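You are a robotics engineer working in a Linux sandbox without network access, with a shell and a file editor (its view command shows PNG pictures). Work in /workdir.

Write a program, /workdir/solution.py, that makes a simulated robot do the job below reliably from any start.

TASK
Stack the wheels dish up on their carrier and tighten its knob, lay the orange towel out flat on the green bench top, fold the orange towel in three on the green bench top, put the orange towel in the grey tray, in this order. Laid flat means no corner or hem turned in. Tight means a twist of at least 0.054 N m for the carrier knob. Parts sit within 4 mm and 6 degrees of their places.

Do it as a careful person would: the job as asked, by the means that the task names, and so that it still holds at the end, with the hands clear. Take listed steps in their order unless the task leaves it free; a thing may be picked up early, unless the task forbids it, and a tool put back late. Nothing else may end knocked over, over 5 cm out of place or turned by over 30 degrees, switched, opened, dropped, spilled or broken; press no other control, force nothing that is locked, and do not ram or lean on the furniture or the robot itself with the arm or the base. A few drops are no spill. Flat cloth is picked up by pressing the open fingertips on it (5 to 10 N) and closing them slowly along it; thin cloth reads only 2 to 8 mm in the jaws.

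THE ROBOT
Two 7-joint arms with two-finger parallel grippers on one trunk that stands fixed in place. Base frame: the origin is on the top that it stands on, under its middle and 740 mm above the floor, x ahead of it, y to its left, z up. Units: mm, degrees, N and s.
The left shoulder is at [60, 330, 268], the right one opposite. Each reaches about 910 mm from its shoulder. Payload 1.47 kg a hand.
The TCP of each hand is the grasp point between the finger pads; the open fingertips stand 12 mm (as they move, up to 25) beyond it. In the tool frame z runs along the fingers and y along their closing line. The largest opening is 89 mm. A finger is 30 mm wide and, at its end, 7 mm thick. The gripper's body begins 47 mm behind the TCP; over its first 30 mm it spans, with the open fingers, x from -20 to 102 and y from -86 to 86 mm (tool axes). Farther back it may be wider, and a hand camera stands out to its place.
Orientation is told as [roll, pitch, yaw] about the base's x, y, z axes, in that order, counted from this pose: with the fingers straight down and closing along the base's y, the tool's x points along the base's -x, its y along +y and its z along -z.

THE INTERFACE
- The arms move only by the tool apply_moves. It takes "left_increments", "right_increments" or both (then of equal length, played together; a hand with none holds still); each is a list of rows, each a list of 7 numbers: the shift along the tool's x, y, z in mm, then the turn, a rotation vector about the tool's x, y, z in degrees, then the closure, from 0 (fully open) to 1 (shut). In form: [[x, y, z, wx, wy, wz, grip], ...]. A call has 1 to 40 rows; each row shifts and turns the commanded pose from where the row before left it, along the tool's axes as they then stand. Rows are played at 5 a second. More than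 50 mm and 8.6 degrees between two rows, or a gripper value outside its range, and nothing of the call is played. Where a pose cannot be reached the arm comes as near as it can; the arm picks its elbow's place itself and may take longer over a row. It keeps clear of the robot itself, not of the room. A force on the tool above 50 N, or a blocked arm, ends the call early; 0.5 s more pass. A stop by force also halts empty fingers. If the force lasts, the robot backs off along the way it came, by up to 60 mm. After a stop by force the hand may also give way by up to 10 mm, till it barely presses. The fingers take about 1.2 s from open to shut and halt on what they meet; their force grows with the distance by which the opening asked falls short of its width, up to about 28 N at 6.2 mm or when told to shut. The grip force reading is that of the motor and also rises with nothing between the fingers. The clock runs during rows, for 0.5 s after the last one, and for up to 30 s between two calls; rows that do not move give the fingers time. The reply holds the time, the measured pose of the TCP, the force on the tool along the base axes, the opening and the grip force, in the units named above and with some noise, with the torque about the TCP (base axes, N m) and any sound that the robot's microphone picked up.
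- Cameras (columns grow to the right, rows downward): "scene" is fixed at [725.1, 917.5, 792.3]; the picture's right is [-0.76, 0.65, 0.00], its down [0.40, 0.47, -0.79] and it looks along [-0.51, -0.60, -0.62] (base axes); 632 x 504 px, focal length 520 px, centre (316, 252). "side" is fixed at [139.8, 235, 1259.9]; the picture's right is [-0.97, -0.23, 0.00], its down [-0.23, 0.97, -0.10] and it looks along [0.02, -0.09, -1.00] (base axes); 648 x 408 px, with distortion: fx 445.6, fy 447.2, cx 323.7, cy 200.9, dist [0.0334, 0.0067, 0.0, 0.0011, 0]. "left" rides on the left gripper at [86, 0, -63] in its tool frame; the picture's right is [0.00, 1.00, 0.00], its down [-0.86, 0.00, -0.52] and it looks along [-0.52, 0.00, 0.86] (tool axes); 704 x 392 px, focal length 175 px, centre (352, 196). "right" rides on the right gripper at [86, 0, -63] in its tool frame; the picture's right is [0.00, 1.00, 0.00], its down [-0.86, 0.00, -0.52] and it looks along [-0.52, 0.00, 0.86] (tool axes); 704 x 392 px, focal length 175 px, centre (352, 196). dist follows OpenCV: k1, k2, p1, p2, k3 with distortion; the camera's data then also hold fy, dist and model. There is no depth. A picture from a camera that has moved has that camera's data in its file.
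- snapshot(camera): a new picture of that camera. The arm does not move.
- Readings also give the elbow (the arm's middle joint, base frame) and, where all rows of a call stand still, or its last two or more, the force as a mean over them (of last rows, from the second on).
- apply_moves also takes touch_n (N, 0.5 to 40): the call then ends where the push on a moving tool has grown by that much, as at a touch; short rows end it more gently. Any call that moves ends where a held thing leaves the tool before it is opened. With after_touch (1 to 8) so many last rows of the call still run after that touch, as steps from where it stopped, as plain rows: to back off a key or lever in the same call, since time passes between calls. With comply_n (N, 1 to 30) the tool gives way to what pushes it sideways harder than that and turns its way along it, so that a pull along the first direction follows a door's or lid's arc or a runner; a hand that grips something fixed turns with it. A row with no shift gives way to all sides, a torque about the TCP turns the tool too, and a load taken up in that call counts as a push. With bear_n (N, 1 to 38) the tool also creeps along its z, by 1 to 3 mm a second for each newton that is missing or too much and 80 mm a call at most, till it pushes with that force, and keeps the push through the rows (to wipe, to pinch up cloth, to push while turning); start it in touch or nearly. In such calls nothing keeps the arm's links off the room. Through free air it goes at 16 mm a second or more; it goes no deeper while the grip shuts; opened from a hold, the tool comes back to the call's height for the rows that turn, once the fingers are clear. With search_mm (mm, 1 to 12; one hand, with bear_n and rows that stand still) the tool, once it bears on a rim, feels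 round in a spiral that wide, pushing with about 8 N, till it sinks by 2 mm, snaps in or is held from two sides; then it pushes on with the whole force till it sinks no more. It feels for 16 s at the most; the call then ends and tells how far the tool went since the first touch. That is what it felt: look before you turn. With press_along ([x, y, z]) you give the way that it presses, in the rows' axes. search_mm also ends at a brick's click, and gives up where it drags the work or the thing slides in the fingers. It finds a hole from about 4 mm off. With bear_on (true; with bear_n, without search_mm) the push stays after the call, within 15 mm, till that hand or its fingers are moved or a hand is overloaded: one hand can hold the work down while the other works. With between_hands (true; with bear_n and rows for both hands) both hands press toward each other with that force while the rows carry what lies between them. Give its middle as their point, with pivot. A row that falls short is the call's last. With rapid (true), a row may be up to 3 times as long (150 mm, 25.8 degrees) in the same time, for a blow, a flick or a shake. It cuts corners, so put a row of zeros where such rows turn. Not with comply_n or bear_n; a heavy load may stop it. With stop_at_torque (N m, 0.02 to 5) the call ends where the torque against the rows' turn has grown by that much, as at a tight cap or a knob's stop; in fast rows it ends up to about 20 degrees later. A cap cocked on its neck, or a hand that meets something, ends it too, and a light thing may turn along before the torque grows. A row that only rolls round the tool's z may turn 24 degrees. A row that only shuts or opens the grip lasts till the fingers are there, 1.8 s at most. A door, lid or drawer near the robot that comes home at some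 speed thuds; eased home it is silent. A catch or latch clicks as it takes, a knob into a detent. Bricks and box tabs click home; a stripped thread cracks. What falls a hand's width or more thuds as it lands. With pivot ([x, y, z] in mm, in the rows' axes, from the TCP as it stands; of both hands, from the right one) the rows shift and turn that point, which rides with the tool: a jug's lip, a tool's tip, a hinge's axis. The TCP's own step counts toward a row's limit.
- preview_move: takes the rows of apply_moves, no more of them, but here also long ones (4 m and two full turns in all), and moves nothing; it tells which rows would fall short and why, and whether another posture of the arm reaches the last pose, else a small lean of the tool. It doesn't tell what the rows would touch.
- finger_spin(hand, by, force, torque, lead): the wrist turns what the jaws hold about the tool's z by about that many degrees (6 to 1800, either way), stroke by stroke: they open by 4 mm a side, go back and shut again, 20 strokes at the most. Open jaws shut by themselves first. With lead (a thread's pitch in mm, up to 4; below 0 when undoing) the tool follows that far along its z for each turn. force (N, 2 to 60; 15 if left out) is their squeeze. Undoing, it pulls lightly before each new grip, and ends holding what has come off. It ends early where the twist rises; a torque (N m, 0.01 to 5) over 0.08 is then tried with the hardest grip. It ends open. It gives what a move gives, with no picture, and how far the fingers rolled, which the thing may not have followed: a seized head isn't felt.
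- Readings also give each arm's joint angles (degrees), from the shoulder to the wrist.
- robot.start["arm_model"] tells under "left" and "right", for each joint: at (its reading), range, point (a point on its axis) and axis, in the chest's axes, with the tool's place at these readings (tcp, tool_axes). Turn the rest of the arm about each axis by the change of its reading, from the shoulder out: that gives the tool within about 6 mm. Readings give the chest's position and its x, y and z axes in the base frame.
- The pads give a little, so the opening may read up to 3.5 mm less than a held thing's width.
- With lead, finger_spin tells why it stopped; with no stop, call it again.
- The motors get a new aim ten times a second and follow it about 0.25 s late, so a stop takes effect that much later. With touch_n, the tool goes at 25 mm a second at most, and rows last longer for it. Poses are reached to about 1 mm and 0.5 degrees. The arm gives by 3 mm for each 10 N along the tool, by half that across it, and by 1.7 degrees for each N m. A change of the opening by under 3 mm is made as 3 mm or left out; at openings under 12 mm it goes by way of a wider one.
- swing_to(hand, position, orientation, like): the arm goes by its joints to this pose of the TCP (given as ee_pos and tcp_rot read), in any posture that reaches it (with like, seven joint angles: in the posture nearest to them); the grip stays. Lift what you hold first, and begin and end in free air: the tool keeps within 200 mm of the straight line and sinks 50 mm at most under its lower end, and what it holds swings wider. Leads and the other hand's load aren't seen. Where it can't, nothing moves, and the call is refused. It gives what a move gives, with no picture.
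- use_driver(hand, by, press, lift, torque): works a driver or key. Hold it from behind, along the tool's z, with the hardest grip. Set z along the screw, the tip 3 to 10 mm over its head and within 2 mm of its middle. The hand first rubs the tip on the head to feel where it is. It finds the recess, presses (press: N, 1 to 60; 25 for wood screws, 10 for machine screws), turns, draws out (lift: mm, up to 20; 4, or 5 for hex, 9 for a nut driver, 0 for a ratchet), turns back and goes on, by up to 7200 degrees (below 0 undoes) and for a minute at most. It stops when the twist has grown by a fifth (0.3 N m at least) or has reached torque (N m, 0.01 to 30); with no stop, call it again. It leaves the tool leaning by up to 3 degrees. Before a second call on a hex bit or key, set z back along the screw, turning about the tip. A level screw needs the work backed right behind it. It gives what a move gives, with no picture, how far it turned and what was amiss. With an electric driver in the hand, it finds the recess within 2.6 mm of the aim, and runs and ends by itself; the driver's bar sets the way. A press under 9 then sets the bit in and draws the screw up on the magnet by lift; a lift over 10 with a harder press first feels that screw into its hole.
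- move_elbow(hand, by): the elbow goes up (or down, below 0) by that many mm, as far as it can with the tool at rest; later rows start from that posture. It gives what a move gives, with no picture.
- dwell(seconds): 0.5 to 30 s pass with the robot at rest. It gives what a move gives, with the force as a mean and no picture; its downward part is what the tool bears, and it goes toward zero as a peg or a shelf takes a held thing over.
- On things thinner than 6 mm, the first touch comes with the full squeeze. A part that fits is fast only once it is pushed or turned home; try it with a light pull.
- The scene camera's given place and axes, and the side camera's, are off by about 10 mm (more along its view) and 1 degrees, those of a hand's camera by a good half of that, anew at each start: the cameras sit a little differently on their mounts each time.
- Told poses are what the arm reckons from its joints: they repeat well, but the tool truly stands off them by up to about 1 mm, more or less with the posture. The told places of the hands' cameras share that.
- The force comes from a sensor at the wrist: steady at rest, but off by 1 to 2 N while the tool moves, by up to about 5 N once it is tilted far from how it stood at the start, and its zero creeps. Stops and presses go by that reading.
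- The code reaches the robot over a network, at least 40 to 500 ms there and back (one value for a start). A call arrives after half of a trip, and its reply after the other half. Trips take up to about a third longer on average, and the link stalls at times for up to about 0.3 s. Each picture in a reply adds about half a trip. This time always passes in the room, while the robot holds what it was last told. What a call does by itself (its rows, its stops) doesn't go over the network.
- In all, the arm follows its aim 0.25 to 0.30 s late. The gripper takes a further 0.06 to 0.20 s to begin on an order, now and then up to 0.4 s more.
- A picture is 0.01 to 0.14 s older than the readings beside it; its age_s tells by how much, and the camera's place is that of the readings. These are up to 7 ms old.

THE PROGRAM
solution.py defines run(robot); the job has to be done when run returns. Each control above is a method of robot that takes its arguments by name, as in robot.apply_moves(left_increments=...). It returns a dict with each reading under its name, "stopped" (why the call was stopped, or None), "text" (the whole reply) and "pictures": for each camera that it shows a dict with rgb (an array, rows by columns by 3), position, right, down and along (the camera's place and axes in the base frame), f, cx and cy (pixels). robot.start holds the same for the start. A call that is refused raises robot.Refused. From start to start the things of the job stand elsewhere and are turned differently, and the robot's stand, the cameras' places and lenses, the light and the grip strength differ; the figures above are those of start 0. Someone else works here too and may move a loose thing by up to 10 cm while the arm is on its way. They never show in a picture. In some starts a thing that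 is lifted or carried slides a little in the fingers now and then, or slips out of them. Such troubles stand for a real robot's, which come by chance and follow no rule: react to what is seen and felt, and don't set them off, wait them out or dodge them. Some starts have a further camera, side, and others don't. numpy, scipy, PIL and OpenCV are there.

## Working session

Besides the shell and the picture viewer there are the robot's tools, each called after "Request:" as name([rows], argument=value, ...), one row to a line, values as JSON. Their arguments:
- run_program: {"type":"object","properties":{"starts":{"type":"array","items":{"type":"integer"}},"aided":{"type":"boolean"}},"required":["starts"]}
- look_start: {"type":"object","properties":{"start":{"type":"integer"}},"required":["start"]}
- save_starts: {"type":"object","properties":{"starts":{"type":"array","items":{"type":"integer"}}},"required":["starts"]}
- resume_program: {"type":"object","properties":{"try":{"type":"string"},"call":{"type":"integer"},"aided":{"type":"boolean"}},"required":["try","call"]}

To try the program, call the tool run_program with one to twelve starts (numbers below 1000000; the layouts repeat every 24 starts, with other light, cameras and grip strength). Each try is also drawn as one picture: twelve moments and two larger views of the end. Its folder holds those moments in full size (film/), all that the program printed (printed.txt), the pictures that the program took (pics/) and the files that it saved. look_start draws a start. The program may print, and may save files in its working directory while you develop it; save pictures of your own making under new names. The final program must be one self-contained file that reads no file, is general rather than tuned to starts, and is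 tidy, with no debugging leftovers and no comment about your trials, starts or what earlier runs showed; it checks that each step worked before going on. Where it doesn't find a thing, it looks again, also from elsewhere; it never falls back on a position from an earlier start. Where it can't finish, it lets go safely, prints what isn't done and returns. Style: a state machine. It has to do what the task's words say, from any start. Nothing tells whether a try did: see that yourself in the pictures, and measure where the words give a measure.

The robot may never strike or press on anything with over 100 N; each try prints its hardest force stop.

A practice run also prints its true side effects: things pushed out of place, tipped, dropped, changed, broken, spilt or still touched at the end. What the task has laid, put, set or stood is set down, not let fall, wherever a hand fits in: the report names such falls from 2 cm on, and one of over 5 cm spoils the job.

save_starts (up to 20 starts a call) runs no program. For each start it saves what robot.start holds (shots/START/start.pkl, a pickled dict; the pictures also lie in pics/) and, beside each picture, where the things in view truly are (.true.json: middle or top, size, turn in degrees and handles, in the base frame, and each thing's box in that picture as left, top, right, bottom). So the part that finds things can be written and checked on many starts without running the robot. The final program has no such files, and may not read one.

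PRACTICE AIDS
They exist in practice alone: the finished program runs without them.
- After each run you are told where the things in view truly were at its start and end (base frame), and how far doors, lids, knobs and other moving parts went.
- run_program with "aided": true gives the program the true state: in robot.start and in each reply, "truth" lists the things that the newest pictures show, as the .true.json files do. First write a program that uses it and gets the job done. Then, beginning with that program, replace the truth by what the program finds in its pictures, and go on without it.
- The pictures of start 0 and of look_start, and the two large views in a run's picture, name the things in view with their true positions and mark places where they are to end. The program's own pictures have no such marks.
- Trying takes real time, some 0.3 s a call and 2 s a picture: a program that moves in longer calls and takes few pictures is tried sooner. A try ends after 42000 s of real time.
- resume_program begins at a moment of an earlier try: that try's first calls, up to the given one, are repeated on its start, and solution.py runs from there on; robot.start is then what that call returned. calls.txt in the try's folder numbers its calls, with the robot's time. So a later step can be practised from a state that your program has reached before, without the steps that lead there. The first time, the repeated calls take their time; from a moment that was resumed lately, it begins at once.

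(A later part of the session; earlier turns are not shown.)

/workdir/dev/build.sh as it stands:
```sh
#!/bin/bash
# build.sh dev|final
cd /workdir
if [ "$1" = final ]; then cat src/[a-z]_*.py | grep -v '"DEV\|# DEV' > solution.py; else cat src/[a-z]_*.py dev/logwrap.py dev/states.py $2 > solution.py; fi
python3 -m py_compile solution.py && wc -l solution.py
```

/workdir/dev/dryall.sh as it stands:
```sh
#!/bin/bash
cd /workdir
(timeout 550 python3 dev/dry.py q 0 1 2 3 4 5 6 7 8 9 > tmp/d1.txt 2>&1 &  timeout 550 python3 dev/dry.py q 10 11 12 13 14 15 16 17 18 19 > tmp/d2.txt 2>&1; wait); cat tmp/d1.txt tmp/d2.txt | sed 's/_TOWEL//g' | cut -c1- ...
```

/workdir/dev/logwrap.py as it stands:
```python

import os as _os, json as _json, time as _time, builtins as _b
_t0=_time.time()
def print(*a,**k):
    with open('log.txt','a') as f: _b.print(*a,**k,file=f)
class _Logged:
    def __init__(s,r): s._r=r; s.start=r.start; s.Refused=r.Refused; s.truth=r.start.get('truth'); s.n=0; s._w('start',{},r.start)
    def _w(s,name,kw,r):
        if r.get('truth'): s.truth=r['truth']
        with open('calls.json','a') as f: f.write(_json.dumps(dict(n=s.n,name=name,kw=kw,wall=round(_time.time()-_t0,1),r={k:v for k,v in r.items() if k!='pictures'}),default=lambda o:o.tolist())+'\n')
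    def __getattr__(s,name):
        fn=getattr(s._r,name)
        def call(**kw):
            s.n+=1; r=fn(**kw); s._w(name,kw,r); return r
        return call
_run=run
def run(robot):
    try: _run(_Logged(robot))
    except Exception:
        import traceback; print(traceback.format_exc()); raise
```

```bash
cd /workdir; dev/build.sh dev; dev/dryall.sh | cut -c1-200; dev/build.sh final; grep -c DEV solution.py; python3 -c "import solution"; cp solution.py tmp/final_A.py
```

```text
2582 solution.py
0 DONE 10 calls 73 elbows 8 t 127 cpu 10 -1.6 same -0.9 [223@10] D40/-7 F10/0/204 0.0 Sleft -80 0 [ -2. 207.] 0.0 -0.1 -0.1 {'swing STOW', 'swing SMOOTH'}
1 DONE 10 calls 73 elbows 5 t 145 cpu 10 -1.8 same -3.2 [222@-40] D15/-10 F-40/-4/204 0.0 Sright 50 0 [-1.  8.] 0.0 0.0 -0.9 {'swing FOLD', 'swing LIFT', 'swing CHECK', 'swing SMOOTH'}
2 DONE 10 calls 84 elbows 11 t 154 cpu 13 -3.5 same -1.5 [240@40] D35/-8 F220/-10/214 -2.1 Sright -50 0 [ -1. -19.] 0.0 -0.2 -0.5 {'swing LIFT', 'swing CHECK'}
3 DONE 10 calls 63 elbows 4 t 130 cpu 18 -16.0 same -0.6 [227@80] D45/0 F80/0/204 0.0 Sright 170 0 [ -1. 159.] 0.0 0.0 -1.1 
4 DONE 10 calls 77 elbows 6 t 158 cpu 14 -2.5 same -3.6 [232@35] D45/-3 F35/-20/213 -2.8 Sright 125 0 [ -2. 185.] 0.0 0.0 -3.6 {'swing LIFT', 'swing CHECK', 'swing SCOOP'}
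5 DONE 10 calls 66 elbows 3 t 133 cpu 12 -1.1 same -2.0 [226@50] D30/-3 F50/-10/212 -1.3 Sleft -40 0 [ -1. -12.] 0.0 -0.1 -0.2 {'swing STOW', 'swing SMOOTH'}
6 DONE 10 calls 74 elbows 5 t 162 cpu 15 -2.7 same -2.0 [229@40] D45/0 F220/-13/213 -2.7 Sright -50 0 [ -3. 194.] 0.0 0.0 -1.1 {'swing FOLD', 'swing CHECK'}
7 DONE 10 calls 63 elbows 3 t 127 cpu 13 -0.8 same -3.5 [232@0] D35/0 F0/0/205 0.0 Sright 90 0 [-1. 26.] 0.0 0.0 -0.2 {'swing LIFT'}
8 DONE 10 calls 58 elbows 1 t 118 cpu 12 -0.1 same -4.2 [231@0] D35/0 F0/0/205 0.0 Sright 90 0 [ -3. 172.] 0.0 0.0 -2.2 {'swing LIFT'}
9 DONE 10 calls 65 elbows 4 t 130 cpu 13 -1.9 same -3.8 [221@0] D35/0 F0/0/203 0.0 Sright 90 0 [ -2. 167.] 0.0 0.0 -1.9 {'swing LIFT'}
10 DONE 10 calls 73 elbows 6 t 155 cpu 11 -4.1 same -3.3 [222@40] D45/0 F220/-10/213 -3.0 Sright -50 0 [ -2. 201.] 0.0 0.0 0.0 {'swing CHECK', 'swing LIFT'}
11 DONE 9 calls 53 elbows 3 t 117 cpu 14 -6.2 same -4.0 [215@40] D0/-4 F40/-4/205 0.0 Sright -50 0 [ -1. -22.] 0.0 -0.2 -0.4 {'swing FOLD', 'swing CHECK'}
12 DONE 10 calls 70 elbows 5 t 145 cpu 21 -4.3 same -3.1 [227@65] D45/-4 F65/-4/205 0.0 Sright 155 0 [ -2. 195.] 0.0 0.0 -4.3 {'swing CHECK', 'swing SCOOP'}
13 DONE 10 calls 78 elbows 5 t 148 cpu 12 -2.9 same -1.9 [246@-40] D35/0 F-40/-10/213 -0.9 Sright 50 0 [ -3. 169.] 0.0 0.0 -1.0 {'swing FOLD', 'swing CHECK', 'swing LIFT', 'swing SCOOP'}
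14 DONE 9 calls 61 elbows 5 t 124 cpu 11 -8.8 same -2.4 [226@-45] D0/-4 F-45/-4/205 0.0 Sright 45 0 [ -1. -27.] 0.0 0.0 0.0 {'swing FOLD', 'swing CHECK', 'swing LIFT'}
15 DONE 10 calls 77 elbows 8 t 143 cpu 12 -1.9 same -0.5 [241@0] D40/-6 F0/0/204 0.0 Sright 90 0 [-2. 16.] 0.0 0.0 -0.3 {'swing FOLD', 'swing LIFT', 'swing SMOOTH'}
16 DONE 9 calls 55 elbows 5 t 105 cpu 11 -0.2 same -5.3 [223@0] D10/0 F180/-6/213 -2.3 Sright 90 0 [ -4. 184.] 0.0 0.0 -2.0 {'swing LIFT'}
17 DONE 10 calls 75 elbows 6 t 133 cpu 13 0.0 same -4.5 [226@5] D45/-3 F185/-1/204 -1.2 Sleft 95 0 [ -3. 186.] 0.0 -0.4 -0.4 {'swing FOLD', 'swing STOW', 'swing SMOOTH', 'swing LIFT', 'swing SCOOP'}
18 DONE 10 calls 78 elbows 11 t 121 cpu 11 0.0 same -4.1 [231@5] D45/-16 F185/-9/213 -1.8 Sright 95 -3 [ -3. 184.] 0.0 0.0 -1.5 {'swing SMOOTH', 'swing SCOOP'}
19 DONE 10 calls 86 elbows 11 t 156 cpu 12 -1.2 same -11.1 [222@-35] D45/0 F-35/-19/212 -1.8 Sright 55 0 [-1.  5.] 0.0 0.0 -0.3 {'swing CHECK'}
2492 solution.py
0
```

Request:
run_program(starts=[20,21,22,23,24,25,26,27,28,29,30,31], aided=false)

```text
start 20: the program ran to its end; ended at 565 s after 292 calls; force stops 0; side effects: none; picture: runs/042_start20/film.png
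truly, at the start (base frame, mm): wheel carrier middle [283.0, -87.0, 64.0], turned -120.0 degrees; dish wheel middle [422.0, 129.0, 13.0], turned -97.0 degrees; dish wheel middle [448.0, 43.0, 13.0], turned 88.0 degrees; dish wheel middle [146.0, 140.0, 13.0], turned -23.0 degrees; dish wheel middle [323.0, 104.0, 13.0], turned 103.0 degrees; carrier knob middle [101.0, 20.0, 9.0], turned -136.0 degrees; orange towel middle [378.0, -252.0, 13.0], its own corners [[321.0, -336.0, 1.0], [268.0, -236.0, 1.0], [533.0, -182.0, 1.0], [501.0, -351.0, 1.0]], 42% lying open; grey tray top [196.0, -594.0, 4.0], turned 100.0 degrees; grey tray middle [196.0, -594.0, 13.0], turned 100.0 degrees
truly, at the end (base frame, mm): wheel carrier middle [282.0, -88.0, 64.0], turned -121.0 degrees; dish wheel middle [282.0, -87.0, 79.0], turned -97.0 degrees; dish wheel middle [282.0, -87.0, 53.0], turned 86.0 degrees; dish wheel middle [282.0, -87.0, 105.0], turned -23.0 degrees; dish wheel middle [282.0, -88.0, 27.0], turned 102.0 degrees; carrier knob middle [282.0, -88.0, 126.0], turned -31.0 degrees; orange towel middle [203.0, -590.0, 9.0], its own corners [[70.0, -577.0, 9.0], [309.0, -518.0, 15.0], [343.0, -580.0, 5.0], [106.0, -665.0, 5.0]], 36% lying open; green bench top top [180.0, -220.0, 0.0], turned 90.0 degrees; grey tray top [196.0, -594.0, 4.0], turned 100.0 degrees; grey tray middle [196.0, -594.0, 13.0], turned 100.0 degrees
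The job is done.

start 21: the program ran to its end; ended at 546 s after 262 calls; force stops 0; side effects: none; picture: runs/042_start21/film.png
truly, at the start (base frame, mm): wheel carrier middle [412.0, -75.0, 64.0], turned 165.0 degrees; dish wheel middle [479.0, 43.0, 13.0], turned 90.0 degrees; dish wheel middle [447.0, 214.0, 13.0], turned -72.0 degrees; dish wheel middle [291.0, 55.0, 13.0], turned -85.0 degrees; dish wheel middle [111.0, -83.0, 13.0], turned 75.0 degrees; carrier knob middle [320.0, -21.0, 9.0], turned 97.0 degrees; orange towel middle [303.0, -241.0, 17.0], its own corners [[263.0, -342.0, 1.0], [238.0, -252.0, 1.0], [449.0, -151.0, 1.0], [405.0, -342.0, 1.0]], 40% lying open; green bench top top [180.0, -220.0, 0.0], turned 90.0 degrees; grey tray top [243.0, -595.0, 4.0], turned 84.0 degrees; grey tray middle [243.0, -595.0, 13.0], turned 84.0 degrees
truly, at the end (base frame, mm): wheel carrier middle [412.0, -77.0, 64.0], turned 139.0 degrees; dish wheel middle [412.0, -78.0, 27.0], turned 34.0 degrees; dish wheel middle [411.0, -77.0, 79.0], turned -98.0 degrees; dish wheel middle [413.0, -77.0, 53.0], turned -112.0 degrees; dish wheel middle [412.0, -77.0, 105.0], turned 48.0 degrees; carrier knob middle [412.0, -77.0, 126.0], turned 162.0 degrees; orange towel middle [232.0, -601.0, 9.0], its own corners [[361.0, -665.0, 5.0], [117.0, -643.0, 5.0], [114.0, -535.0, 15.0], [359.0, -575.0, 18.0]], 34% lying open; green bench top top [180.0, -220.0, 0.0], turned 90.0 degrees; grey tray top [241.0, -594.0, 4.0], turned 83.0 degrees; grey tray middle [241.0, -594.0, 13.0], turned 83.0 degrees
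The job is done.

start 22: the program ran to its end; ended at 1046 s after 517 calls; force stops 0; side effects: none; picture: runs/042_start22/film.png
truly, at the start (base frame, mm): wheel carrier middle [185.0, -87.0, 64.0], turned -65.0 degrees; dish wheel middle [480.0, -83.0, 13.0], turned -130.0 degrees; dish wheel middle [423.0, 107.0, 13.0], turned -108.0 degrees; dish wheel middle [408.0, 199.0, 13.0], turned -29.0 degrees; dish wheel middle [255.0, 61.0, 13.0], turned -36.0 degrees; carrier knob middle [235.0, 157.0, 9.0], turned -33.0 degrees; orange towel middle [288.0, -288.0, 18.0], its own corners [[284.0, -375.0, 1.0], [210.0, -294.0, 1.0], [425.0, -273.0, 1.0], [296.0, -369.0, 1.0]], 32% lying open; green bench top top [180.0, -220.0, 0.0], turned 90.0 degrees; grey tray top [209.0, -617.0, 4.0], turned 114.0 degrees; grey tray middle [209.0, -617.0, 13.0], turned 114.0 degrees
truly, at the end (base frame, mm): wheel carrier middle [184.0, -88.0, 64.0], turned -79.0 degrees; dish wheel middle [185.0, -88.0, 53.0], turned -139.0 degrees; dish wheel middle [184.0, -89.0, 79.0], turned -118.0 degrees; dish wheel middle [184.0, -88.0, 105.0], turned -43.0 degrees; dish wheel middle [184.0, -89.0, 27.0], turned -20.0 degrees; carrier knob middle [184.0, -88.0, 126.0], turned 132.0 degrees; orange towel middle [215.0, -621.0, 8.0], its own corners [[78.0, -627.0, 16.0], [301.0, -517.0, 7.0], [357.0, -617.0, 5.0], [136.0, -700.0, 5.0]], 34% lying open; green bench top top [180.0, -220.0, 0.0], turned 90.0 degrees; grey tray top [209.0, -618.0, 4.0], turned 114.0 degrees; grey tray middle [209.0, -618.0, 13.0], turned 114.0 degrees
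CHECK_TOWEL: an arm fell short
The job is done.

start 23: the program ran to its end; ended at 613 s after 333 calls; force stops 0; side effects: none; picture: runs/042_start23/film.png
truly, at the start (base frame, mm): wheel carrier middle [118.0, 176.0, 64.0], turned 93.0 degrees; dish wheel middle [257.0, -140.0, 13.0], turned 48.0 degrees; dish wheel middle [383.0, 76.0, 13.0], turned -136.0 degrees; dish wheel middle [282.0, 43.0, 13.0], turned 57.0 degrees; dish wheel middle [14.0, -101.0, 13.0], turned 69.0 degrees; carrier knob middle [281.0, 154.0, 9.0], turned 21.0 degrees; orange towel middle [283.0, -354.0, 18.0], its own corners [[208.0, -446.0, 1.0], [181.0, -374.0, 1.0], [421.0, -229.0, 1.0], [399.0, -445.0, 1.0]], 41% lying open; green bench top top [130.0, -270.0, 0.0], turned 90.0 degrees; grey tray top [227.0, -609.0, 4.0], turned 109.0 degrees; grey tray middle [227.0, -609.0, 13.0], turned 109.0 degrees
truly, at the end (base frame, mm): wheel carrier middle [118.0, 176.0, 64.0], turned 89.0 degrees; dish wheel middle [118.0, 176.0, 79.0], turned 44.0 degrees; dish wheel middle [118.0, 176.0, 53.0], turned -141.0 degrees; dish wheel middle [118.0, 176.0, 27.0], turned 53.0 degrees; dish wheel middle [118.0, 176.0, 105.0], turned 69.0 degrees; carrier knob middle [118.0, 176.0, 126.0], turned 134.0 degrees; orange towel middle [237.0, -608.0, 8.0], its own corners [[359.0, -588.0, 11.0], [154.0, -714.0, 5.0], [97.0, -616.0, 7.0], [324.0, -510.0, 9.0]], 33% lying open; green bench top top [130.0, -270.0, 0.0], turned 90.0 degrees; grey tray top [230.0, -608.0, 4.0], turned 109.0 degrees; grey tray middle [230.0, -608.0, 13.0], turned 109.0 degrees
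The job is done.

start 24: the program ran to its end; ended at 799 s after 381 calls; force stops 1, the hardest at 61 N; side effects: none; picture: runs/042_start24/film.png
truly, at the start (base frame, mm): wheel carrier middle [357.0, 259.0, 64.0], turned -33.0 degrees; dish wheel middle [477.0, 326.0, 13.0], turned -72.0 degrees; dish wheel middle [444.0, 480.0, 13.0], turned -39.0 degrees; dish wheel middle [180.0, 527.0, 13.0], turned -99.0 degrees; dish wheel middle [217.0, 365.0, 13.0], turned -43.0 degrees; carrier knob middle [368.0, 480.0, 9.0], turned 125.0 degrees; orange towel middle [328.0, -2.0, 16.0], its own corners [[314.0, -66.0, 1.0], [235.0, -38.0, 1.0], [436.0, 109.0, 1.0], [444.0, -60.0, 22.0]], 34% lying open; green bench top top [180.0, 80.0, 0.0], turned 90.0 degrees; grey tray top [319.0, -248.0, 4.0], turned 117.0 degrees; grey tray middle [319.0, -248.0, 13.0], turned 117.0 degrees
truly, at the end (base frame, mm): wheel carrier middle [358.0, 258.0, 64.0], turned -41.0 degrees; dish wheel middle [358.0, 258.0, 27.0], turned -97.0 degrees; dish wheel middle [358.0, 257.0, 53.0], turned -64.0 degrees; dish wheel middle [358.0, 257.0, 105.0], turned -97.0 degrees; dish wheel middle [358.0, 257.0, 79.0], turned -10.0 degrees; carrier knob middle [358.0, 258.0, 126.0], turned -149.0 degrees; orange towel middle [310.0, -267.0, 9.0], its own corners [[437.0, -223.0, 16.0], [257.0, -389.0, 24.0], [186.0, -299.0, 5.0], [386.0, -146.0, 5.0]], 35% lying open; green bench top top [180.0, 80.0, 0.0], turned 90.0 degrees; grey tray top [300.0, -268.0, 4.0], turned 117.0 degrees
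BRING_OVER_ROD: stopped in row 5 (left hand): the held thing left the tool; the commanded pose is now the measured one
LIFT_TOWEL: stopped in row 4 (left hand): the force on the tool passed its limit at 61 N (the readings are from after the stop); the commanded pose is now the measured one
The job is done.

start 25: the program ran to its end; ended at 675 s after 425 calls; force stops 0; side effects: rw knob on the floor; picture: runs/042_start25/film.png
truly, at the start (base frame, mm): wheel carrier middle [231.0, -99.0, 64.0], turned -47.0 degrees; dish wheel middle [333.0, 155.0, 13.0], turned 85.0 degrees; dish wheel middle [434.0, 123.0, 13.0], turned -82.0 degrees; dish wheel middle [215.0, 229.0, 13.0], turned -97.0 degrees; dish wheel middle [295.0, 25.0, 13.0], turned 66.0 degrees; carrier knob middle [103.0, 29.0, 9.0], turned -46.0 degrees; orange towel middle [263.0, -284.0, 16.0], its own corners [[250.0, -377.0, 1.0], [193.0, -308.0, 1.0], [409.0, -216.0, 1.0], [299.0, -373.0, 1.0]], 32% lying open; green bench top top [180.0, -220.0, 0.0], turned 90.0 degrees; grey tray top [206.0, -526.0, 4.0], turned 98.0 degrees; grey tray middle [206.0, -526.0, 13.0], turned 98.0 degrees
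truly, at the end (base frame, mm): wheel carrier middle [231.0, -99.0, 64.0], turned -47.0 degrees; dish wheel middle [232.0, -98.0, 53.0], turned 85.0 degrees; dish wheel middle [231.0, -99.0, 79.0], turned -77.0 degrees; dish wheel middle [231.0, -98.0, 105.0], turned -97.0 degrees; dish wheel middle [231.0, -99.0, 27.0], turned 66.0 degrees; carrier knob middle [374.0, -534.0, -725.0], turned -127.0 degrees; orange towel middle [263.0, -284.0, 16.0], its own corners [[250.0, -377.0, 1.0], [193.0, -308.0, 1.0], [409.0, -216.0, 1.0], [299.0, -373.0, 1.0]], 32% lying open; green bench top top [180.0, -220.0, 0.0], turned 90.0 degrees; grey tray top [206.0, -526.0, 4.0], turned 98.0 degrees; grey tray middle [206.0, -526.0, 13.0], turned 98.0 degrees
BRING_OVER_ROD: stopped in row 8 (left hand): the held thing left the tool; the commanded pose is now the measured one
CHECK_CARRIER: the knob is not in view
CHECK_CARRIER: the knob is not in view
CHECK_CARRIER: the knob is not in view
CHECK_CARRIER: the knob is not in view
CHECK_CARRIER: the knob is not in view
CHECK_CARRIER: the knob is not in view
CHECK_CARRIER: the knob is not in view
CHECK_CARRIER: the knob is not in view
CHECK_CARRIER: the knob is not in view
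CHECK_CARRIER: the knob is not in view
CHECK_CARRIER: the knob is not in view
CHECK_CARRIER: the knob is not in view
CHECK_CARRIER: the knob is not in view
CHECK_CARRIER: the knob is not in view
CHECK_CARRIER: the knob is not in view
CHECK_CARRIER: the knob is not in view
CHECK_CARRIER: the knob is not in view
CHECK_CARRIER: the knob is not in view
CHECK_CARRIER: the knob is not in view
CHECK_CARRIER: the knob is not in view
Not done: tighten the knob, lay the towel out flat, fold the towel in three, put the towel in the tray

start 26: the program ran to its end; ended at 1942 s after 830 calls; force stops 0; side effects: none; picture: runs/042_start26/film.png
truly, at the start (base frame, mm): wheel carrier middle [387.0, -47.0, 64.0], turned 82.0 degrees; dish wheel middle [108.0, -89.0, 13.0], turned -41.0 degrees; dish wheel middle [446.0, 171.0, 13.0], turned -5.0 degrees; dish wheel middle [131.0, 227.0, 13.0], turned -3.0 degrees; dish wheel middle [239.0, 14.0, 13.0], turned -43.0 degrees; carrier knob middle [147.0, 54.0, 9.0], turned 6.0 degrees; orange towel middle [294.0, -280.0, 18.0], its own corners [[283.0, -377.0, 1.0], [204.0, -323.0, 1.0], [411.0, -152.0, 1.0], [433.0, -330.0, 1.0]], 37% lying open; green bench top top [180.0, -220.0, 0.0], turned 90.0 degrees; grey tray top [219.0, -614.0, 4.0], turned 71.0 degrees; grey tray middle [219.0, -614.0, 13.0], turned 71.0 degrees
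truly, at the end (base frame, mm): wheel carrier middle [389.0, -44.0, 64.0], turned 70.0 degrees; dish wheel middle [389.0, -44.0, 79.0], turned -53.0 degrees; dish wheel middle [390.0, -44.0, 53.0], turned -21.0 degrees; dish wheel middle [389.0, -45.0, 105.0], turned -13.0 degrees; dish wheel middle [389.0, -44.0, 27.0], turned -70.0 degrees; carrier knob middle [389.0, -44.0, 126.0], turned -121.0 degrees; orange towel middle [220.0, -608.0, 8.0], its own corners [[113.0, -520.0, 10.0], [356.0, -599.0, 14.0], [312.0, -671.0, 13.0], [84.0, -624.0, 5.0]], 33% lying open; green bench top top [180.0, -220.0, 0.0], turned 90.0 degrees; grey tray top [223.0, -614.0, 4.0], turned 71.0 degrees; grey tray middle [223.0, -614.0, 13.0], turned 71.0 degrees
BRING_OVER_ROD: stopped in row 10 (left hand): the held thing left the tool; the commanded pose is now the measured one
Not done: lay the towel out flat

start 27: the program ran to its end; ended at 1320 s after 531 calls; force stops 0; side effects: none; picture: runs/042_start27/film.png
truly, at the start (base frame, mm): wheel carrier middle [136.0, 75.0, 64.0], turned 125.0 degrees; dish wheel middle [290.0, -54.0, 13.0], turned -165.0 degrees; dish wheel middle [440.0, 162.0, 13.0], turned 128.0 degrees; dish wheel middle [336.0, 91.0, 13.0], turned -127.0 degrees; dish wheel middle [218.0, 235.0, 13.0], turned -35.0 degrees; carrier knob middle [103.0, -84.0, 9.0], turned 60.0 degrees; orange towel middle [332.0, -292.0, 14.0], its own corners [[269.0, -350.0, 1.0], [234.0, -283.0, 1.0], [490.0, -277.0, 3.0], [382.0, -424.0, 1.0]], 42% lying open; green bench top top [180.0, -220.0, 0.0], turned 90.0 degrees; grey tray top [286.0, -557.0, 4.0], turned 69.0 degrees; grey tray middle [286.0, -557.0, 13.0], turned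 69.0 degrees
truly, at the end (base frame, mm): wheel carrier middle [136.0, 75.0, 64.0], turned 117.0 degrees; dish wheel middle [136.0, 75.0, 53.0], turned -172.0 degrees; dish wheel middle [136.0, 75.0, 105.0], turned 122.0 degrees; dish wheel middle [136.0, 75.0, 79.0], turned -120.0 degrees; dish wheel middle [136.0, 75.0, 27.0], turned -27.0 degrees; carrier knob middle [136.0, 75.0, 126.0], turned -17.0 degrees; orange towel middle [287.0, -545.0, 9.0], its own corners [[416.0, -528.0, 19.0], [177.0, -472.0, 23.0], [169.0, -554.0, 5.0], [409.0, -590.0, 20.0]], 35% lying open; green bench top top [180.0, -220.0, 0.0], turned 90.0 degrees; grey tray top [286.0, -557.0, 4.0], turned 69.0 degrees; grey tray middle [286.0, -557.0, 13.0], turned 69.0 degrees
SCOOP_TOWEL: a layer of the towel slipped out
CHECK_TOWEL: an arm fell short
The job is done.

start 28: the program ran to its end; ended at 515 s after 269 calls; force stops 0; side effects: none; picture: runs/042_start28/film.png
truly, at the start (base frame, mm): wheel carrier middle [255.0, -54.0, 64.0], turned 163.0 degrees; dish wheel middle [375.0, -88.0, 13.0], turned 176.0 degrees; dish wheel middle [414.0, 238.0, 13.0], turned 67.0 degrees; dish wheel middle [114.0, -20.0, 13.0], turned 115.0 degrees; dish wheel middle [382.0, 45.0, 13.0], turned 124.0 degrees; carrier knob middle [497.0, 39.0, 9.0], turned 114.0 degrees; orange towel middle [309.0, -283.0, 18.0], its own corners [[263.0, -345.0, 1.0], [210.0, -261.0, 1.0], [409.0, -270.0, 1.0], [319.0, -315.0, 6.0]], 30% lying open; green bench top top [180.0, -220.0, 0.0], turned 90.0 degrees; grey tray top [194.0, -545.0, 4.0], turned 95.0 degrees; grey tray middle [194.0, -545.0, 13.0], turned 95.0 degrees
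truly, at the end (base frame, mm): wheel carrier middle [255.0, -53.0, 64.0], turned 148.0 degrees; dish wheel middle [255.0, -53.0, 27.0], turned 161.0 degrees; dish wheel middle [254.0, -53.0, 79.0], turned 52.0 degrees; dish wheel middle [255.0, -53.0, 105.0], turned 101.0 degrees; dish wheel middle [255.0, -53.0, 53.0], turned 109.0 degrees; carrier knob middle [255.0, -53.0, 126.0], turned -123.0 degrees; orange towel middle [210.0, -533.0, 10.0], its own corners [[86.0, -479.0, 14.0], [332.0, -472.0, 20.0], [326.0, -587.0, 5.0], [78.0, -580.0, 5.0]], 33% lying open; green bench top top [180.0, -220.0, 0.0], turned 90.0 degrees; grey tray top [204.0, -546.0, 4.0], turned 95.0 degrees; grey tray middle [204.0, -546.0, 13.0], turned 95.0 degrees
The job is done.

start 29: the program ran to its end; ended at 786 s after 338 calls; force stops 0; side effects: none; picture: runs/042_start29/film.png
truly, at the start (base frame, mm): wheel carrier middle [421.0, 410.0, 64.0], turned -72.0 degrees; dish wheel middle [337.0, 256.0, 13.0], turned 129.0 degrees; dish wheel middle [221.0, 279.0, 13.0], turned 64.0 degrees; dish wheel middle [182.0, 510.0, 13.0], turned 72.0 degrees; dish wheel middle [312.0, 375.0, 13.0], turned -167.0 degrees; carrier knob middle [87.0, 449.0, 9.0], turned -161.0 degrees; orange towel middle [314.0, 24.0, 16.0], its own corners [[259.0, -72.0, 1.0], [225.0, 41.0, 1.0], [433.0, 25.0, 2.0], [372.0, -93.0, 12.0]], 36% lying open; green bench top top [180.0, 80.0, 0.0], turned 90.0 degrees; grey tray top [326.0, -212.0, 4.0], turned 78.0 degrees; grey tray middle [326.0, -212.0, 13.0], turned 78.0 degrees
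truly, at the end (base frame, mm): wheel carrier middle [420.0, 410.0, 64.0], turned -80.0 degrees; dish wheel middle [419.0, 410.0, 27.0], turned 120.0 degrees; dish wheel middle [419.0, 409.0, 105.0], turned 56.0 degrees; dish wheel middle [420.0, 410.0, 79.0], turned 62.0 degrees; dish wheel middle [419.0, 410.0, 53.0], turned -172.0 degrees; carrier knob middle [420.0, 410.0, 126.0], turned -22.0 degrees; orange towel middle [316.0, -217.0, 9.0], its own corners [[437.0, -293.0, 5.0], [186.0, -242.0, 5.0], [210.0, -134.0, 22.0], [449.0, -202.0, 20.0]], 34% lying open; green bench top top [180.0, 80.0, 0.0], turned 90.0 degrees; grey tray top [326.0, -212.0, 4.0], turned 78.0 degrees
The job is done.

start 30: the program ran to its end; ended at 661 s after 321 calls; force stops 0; side effects: none; picture: runs/042_start30/film.png
truly, at the start (base frame, mm): wheel carrier middle [316.0, -64.0, 64.0], turned 119.0 degrees; dish wheel middle [203.0, -95.0, 13.0], turned -18.0 degrees; dish wheel middle [483.0, 16.0, 13.0], turned -170.0 degrees; dish wheel middle [454.0, 152.0, 13.0], turned 39.0 degrees; dish wheel middle [293.0, 79.0, 13.0], turned 39.0 degrees; carrier knob middle [249.0, 165.0, 9.0], turned -73.0 degrees; orange towel middle [316.0, -301.0, 17.0], its own corners [[248.0, -391.0, 1.0], [211.0, -280.0, 1.0], [451.0, -271.0, 3.0], [395.0, -421.0, 1.0]], 40% lying open; green bench top top [180.0, -220.0, 0.0], turned 90.0 degrees; grey tray top [223.0, -555.0, 4.0], turned 104.0 degrees; grey tray middle [223.0, -555.0, 13.0], turned 104.0 degrees
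truly, at the end (base frame, mm): wheel carrier middle [315.0, -64.0, 64.0], turned 111.0 degrees; dish wheel middle [315.0, -64.0, 27.0], turned -26.0 degrees; dish wheel middle [315.0, -64.0, 79.0], turned -177.0 degrees; dish wheel middle [315.0, -64.0, 105.0], turned 31.0 degrees; dish wheel middle [315.0, -64.0, 53.0], turned 30.0 degrees; carrier knob middle [315.0, -64.0, 126.0], turned -162.0 degrees; orange towel middle [189.0, -572.0, 11.0], its own corners [[79.0, -582.0, 5.0], [282.0, -469.0, 5.0], [315.0, -588.0, 18.0], [87.0, -662.0, 5.0]], 32% lying open; green bench top top [180.0, -220.0, 0.0], turned 90.0 degrees; grey tray top [201.0, -568.0, 4.0], turned 103.0 degrees; grey tray middle [201.0, -568.0, 13.0], turned 103.0 degrees
The job is done.

start 31: the program ran to its end; ended at 2919 s after 1378 calls; force stops 0; side effects: none; picture: runs/042_start31/film.png
truly, at the start (base frame, mm): wheel carrier middle [419.0, 278.0, 64.0], turned 156.0 degrees; dish wheel middle [319.0, 76.0, 13.0], turned 172.0 degrees; dish wheel middle [163.0, 77.0, 13.0], turned 6.0 degrees; dish wheel middle [258.0, 315.0, 13.0], turned -42.0 degrees; dish wheel middle [229.0, 216.0, 13.0], turned 127.0 degrees; carrier knob middle [441.0, 116.0, 9.0], turned 95.0 degrees; orange towel middle [344.0, -176.0, 13.0], its own corners [[296.0, -246.0, 1.0], [262.0, -158.0, 1.0], [496.0, -143.0, 4.0], [399.0, -209.0, 9.0]], 38% lying open; green bench top top [180.0, -120.0, 0.0], turned 90.0 degrees; grey tray top [315.0, -448.0, 4.0], turned 116.0 degrees; grey tray middle [315.0, -448.0, 13.0], turned 116.0 degrees
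truly, at the end (base frame, mm): wheel carrier middle [419.0, 277.0, 64.0], turned 156.0 degrees; dish wheel middle [419.0, 278.0, 79.0], turned 172.0 degrees; dish wheel middle [419.0, 277.0, 105.0], turned 5.0 degrees; dish wheel middle [420.0, 278.0, 27.0], turned 162.0 degrees; dish wheel middle [420.0, 277.0, 53.0], turned 127.0 degrees; carrier knob middle [419.0, 277.0, 126.0], turned -31.0 degrees; orange towel middle [319.0, -447.0, 8.0], its own corners [[446.0, -435.0, 5.0], [242.0, -563.0, 5.0], [186.0, -452.0, 7.0], [389.0, -360.0, 20.0]], 34% lying open; green bench top top [180.0, -120.0, 0.0], turned 90.0 degrees; grey tray top [315.0, -448.0, 4.0], turned 116.0 degrees; grey tray middle [315.0, -448.0, 13.0], turned 116.0 degrees
BRING_OVER_ROD: stopped in row 12 (left hand): the held thing left the tool; the commanded pose is now the measured one
LIFT_TOWEL: the towel slipped out
Not done: lay the towel out flat
```

```bash
cd /workdir; ls runs/042_start25 runs/042_start25/film | head -40; head -5 runs/042_start25/calls.txt | cut -c1-200; ls runs/042_start25/pics | wc -l; cat dev/build.sh; cat dev/logwrap.py
```

```text
runs/042_start25:
calls.txt
film
film.png
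pics
printed.txt
solution.py

runs/042_start25/film:
00_0s.png
01_31s.png
02_56s.png
03_95s.png
04_121s.png
05_155s.png
06_203s.png
07_262s.png
08_325s.png
09_449s.png
10_555s.png
11_675s.png
1 2.9 s apply_moves
2 6.0 s apply_moves
3 6.1 s snapshot
4 6.3 s snapshot
5 9.5 s apply_moves
284
#!/bin/bash
# build.sh dev|final
cd /workdir
if [ "$1" = final ]; then cat src/[a-z]_*.py | grep -v '"DEV\|# DEV' > solution.py; else cat src/[a-z]_*.py dev/logwrap.py dev/states.py $2 > solution.py; fi
python3 -m py_compile solution.py && wc -l solution.py

import os as _os, json as _json, time as _time, builtins as _b
_t0=_time.time()
def print(*a,**k):
    with open('log.txt','a') as f: _b.print(*a,**k,file=f)
class _Logged:
    def __init__(s,r): s._r=r; s.start=r.start; s.Refused=r.Refused; s.truth=r.start.get('truth'); s.n=0; s._w('start',{},r.start)
    def _w(s,name,kw,r):
        if r.get('truth'): s.truth=r['truth']
        with open('calls.json','a') as f: f.write(_json.dumps(dict(n=s.n,name=name,kw=kw,wall=round(_time.time()-_t0,1),r={k:v for k,v in r.items() if k!='pictures'}),default=lambda o:o.tolist())+'\n')
    def __getattr__(s,name):
        fn=getattr(s._r,name)
        def call(**kw):
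            s.n+=1; r=fn(**kw); s._w(name,kw,r); return r
        return call
_run=run
def run(robot):
    try: _run(_Logged(robot))
    except Exception:
        import traceback; print(traceback.format_exc()); raise
```

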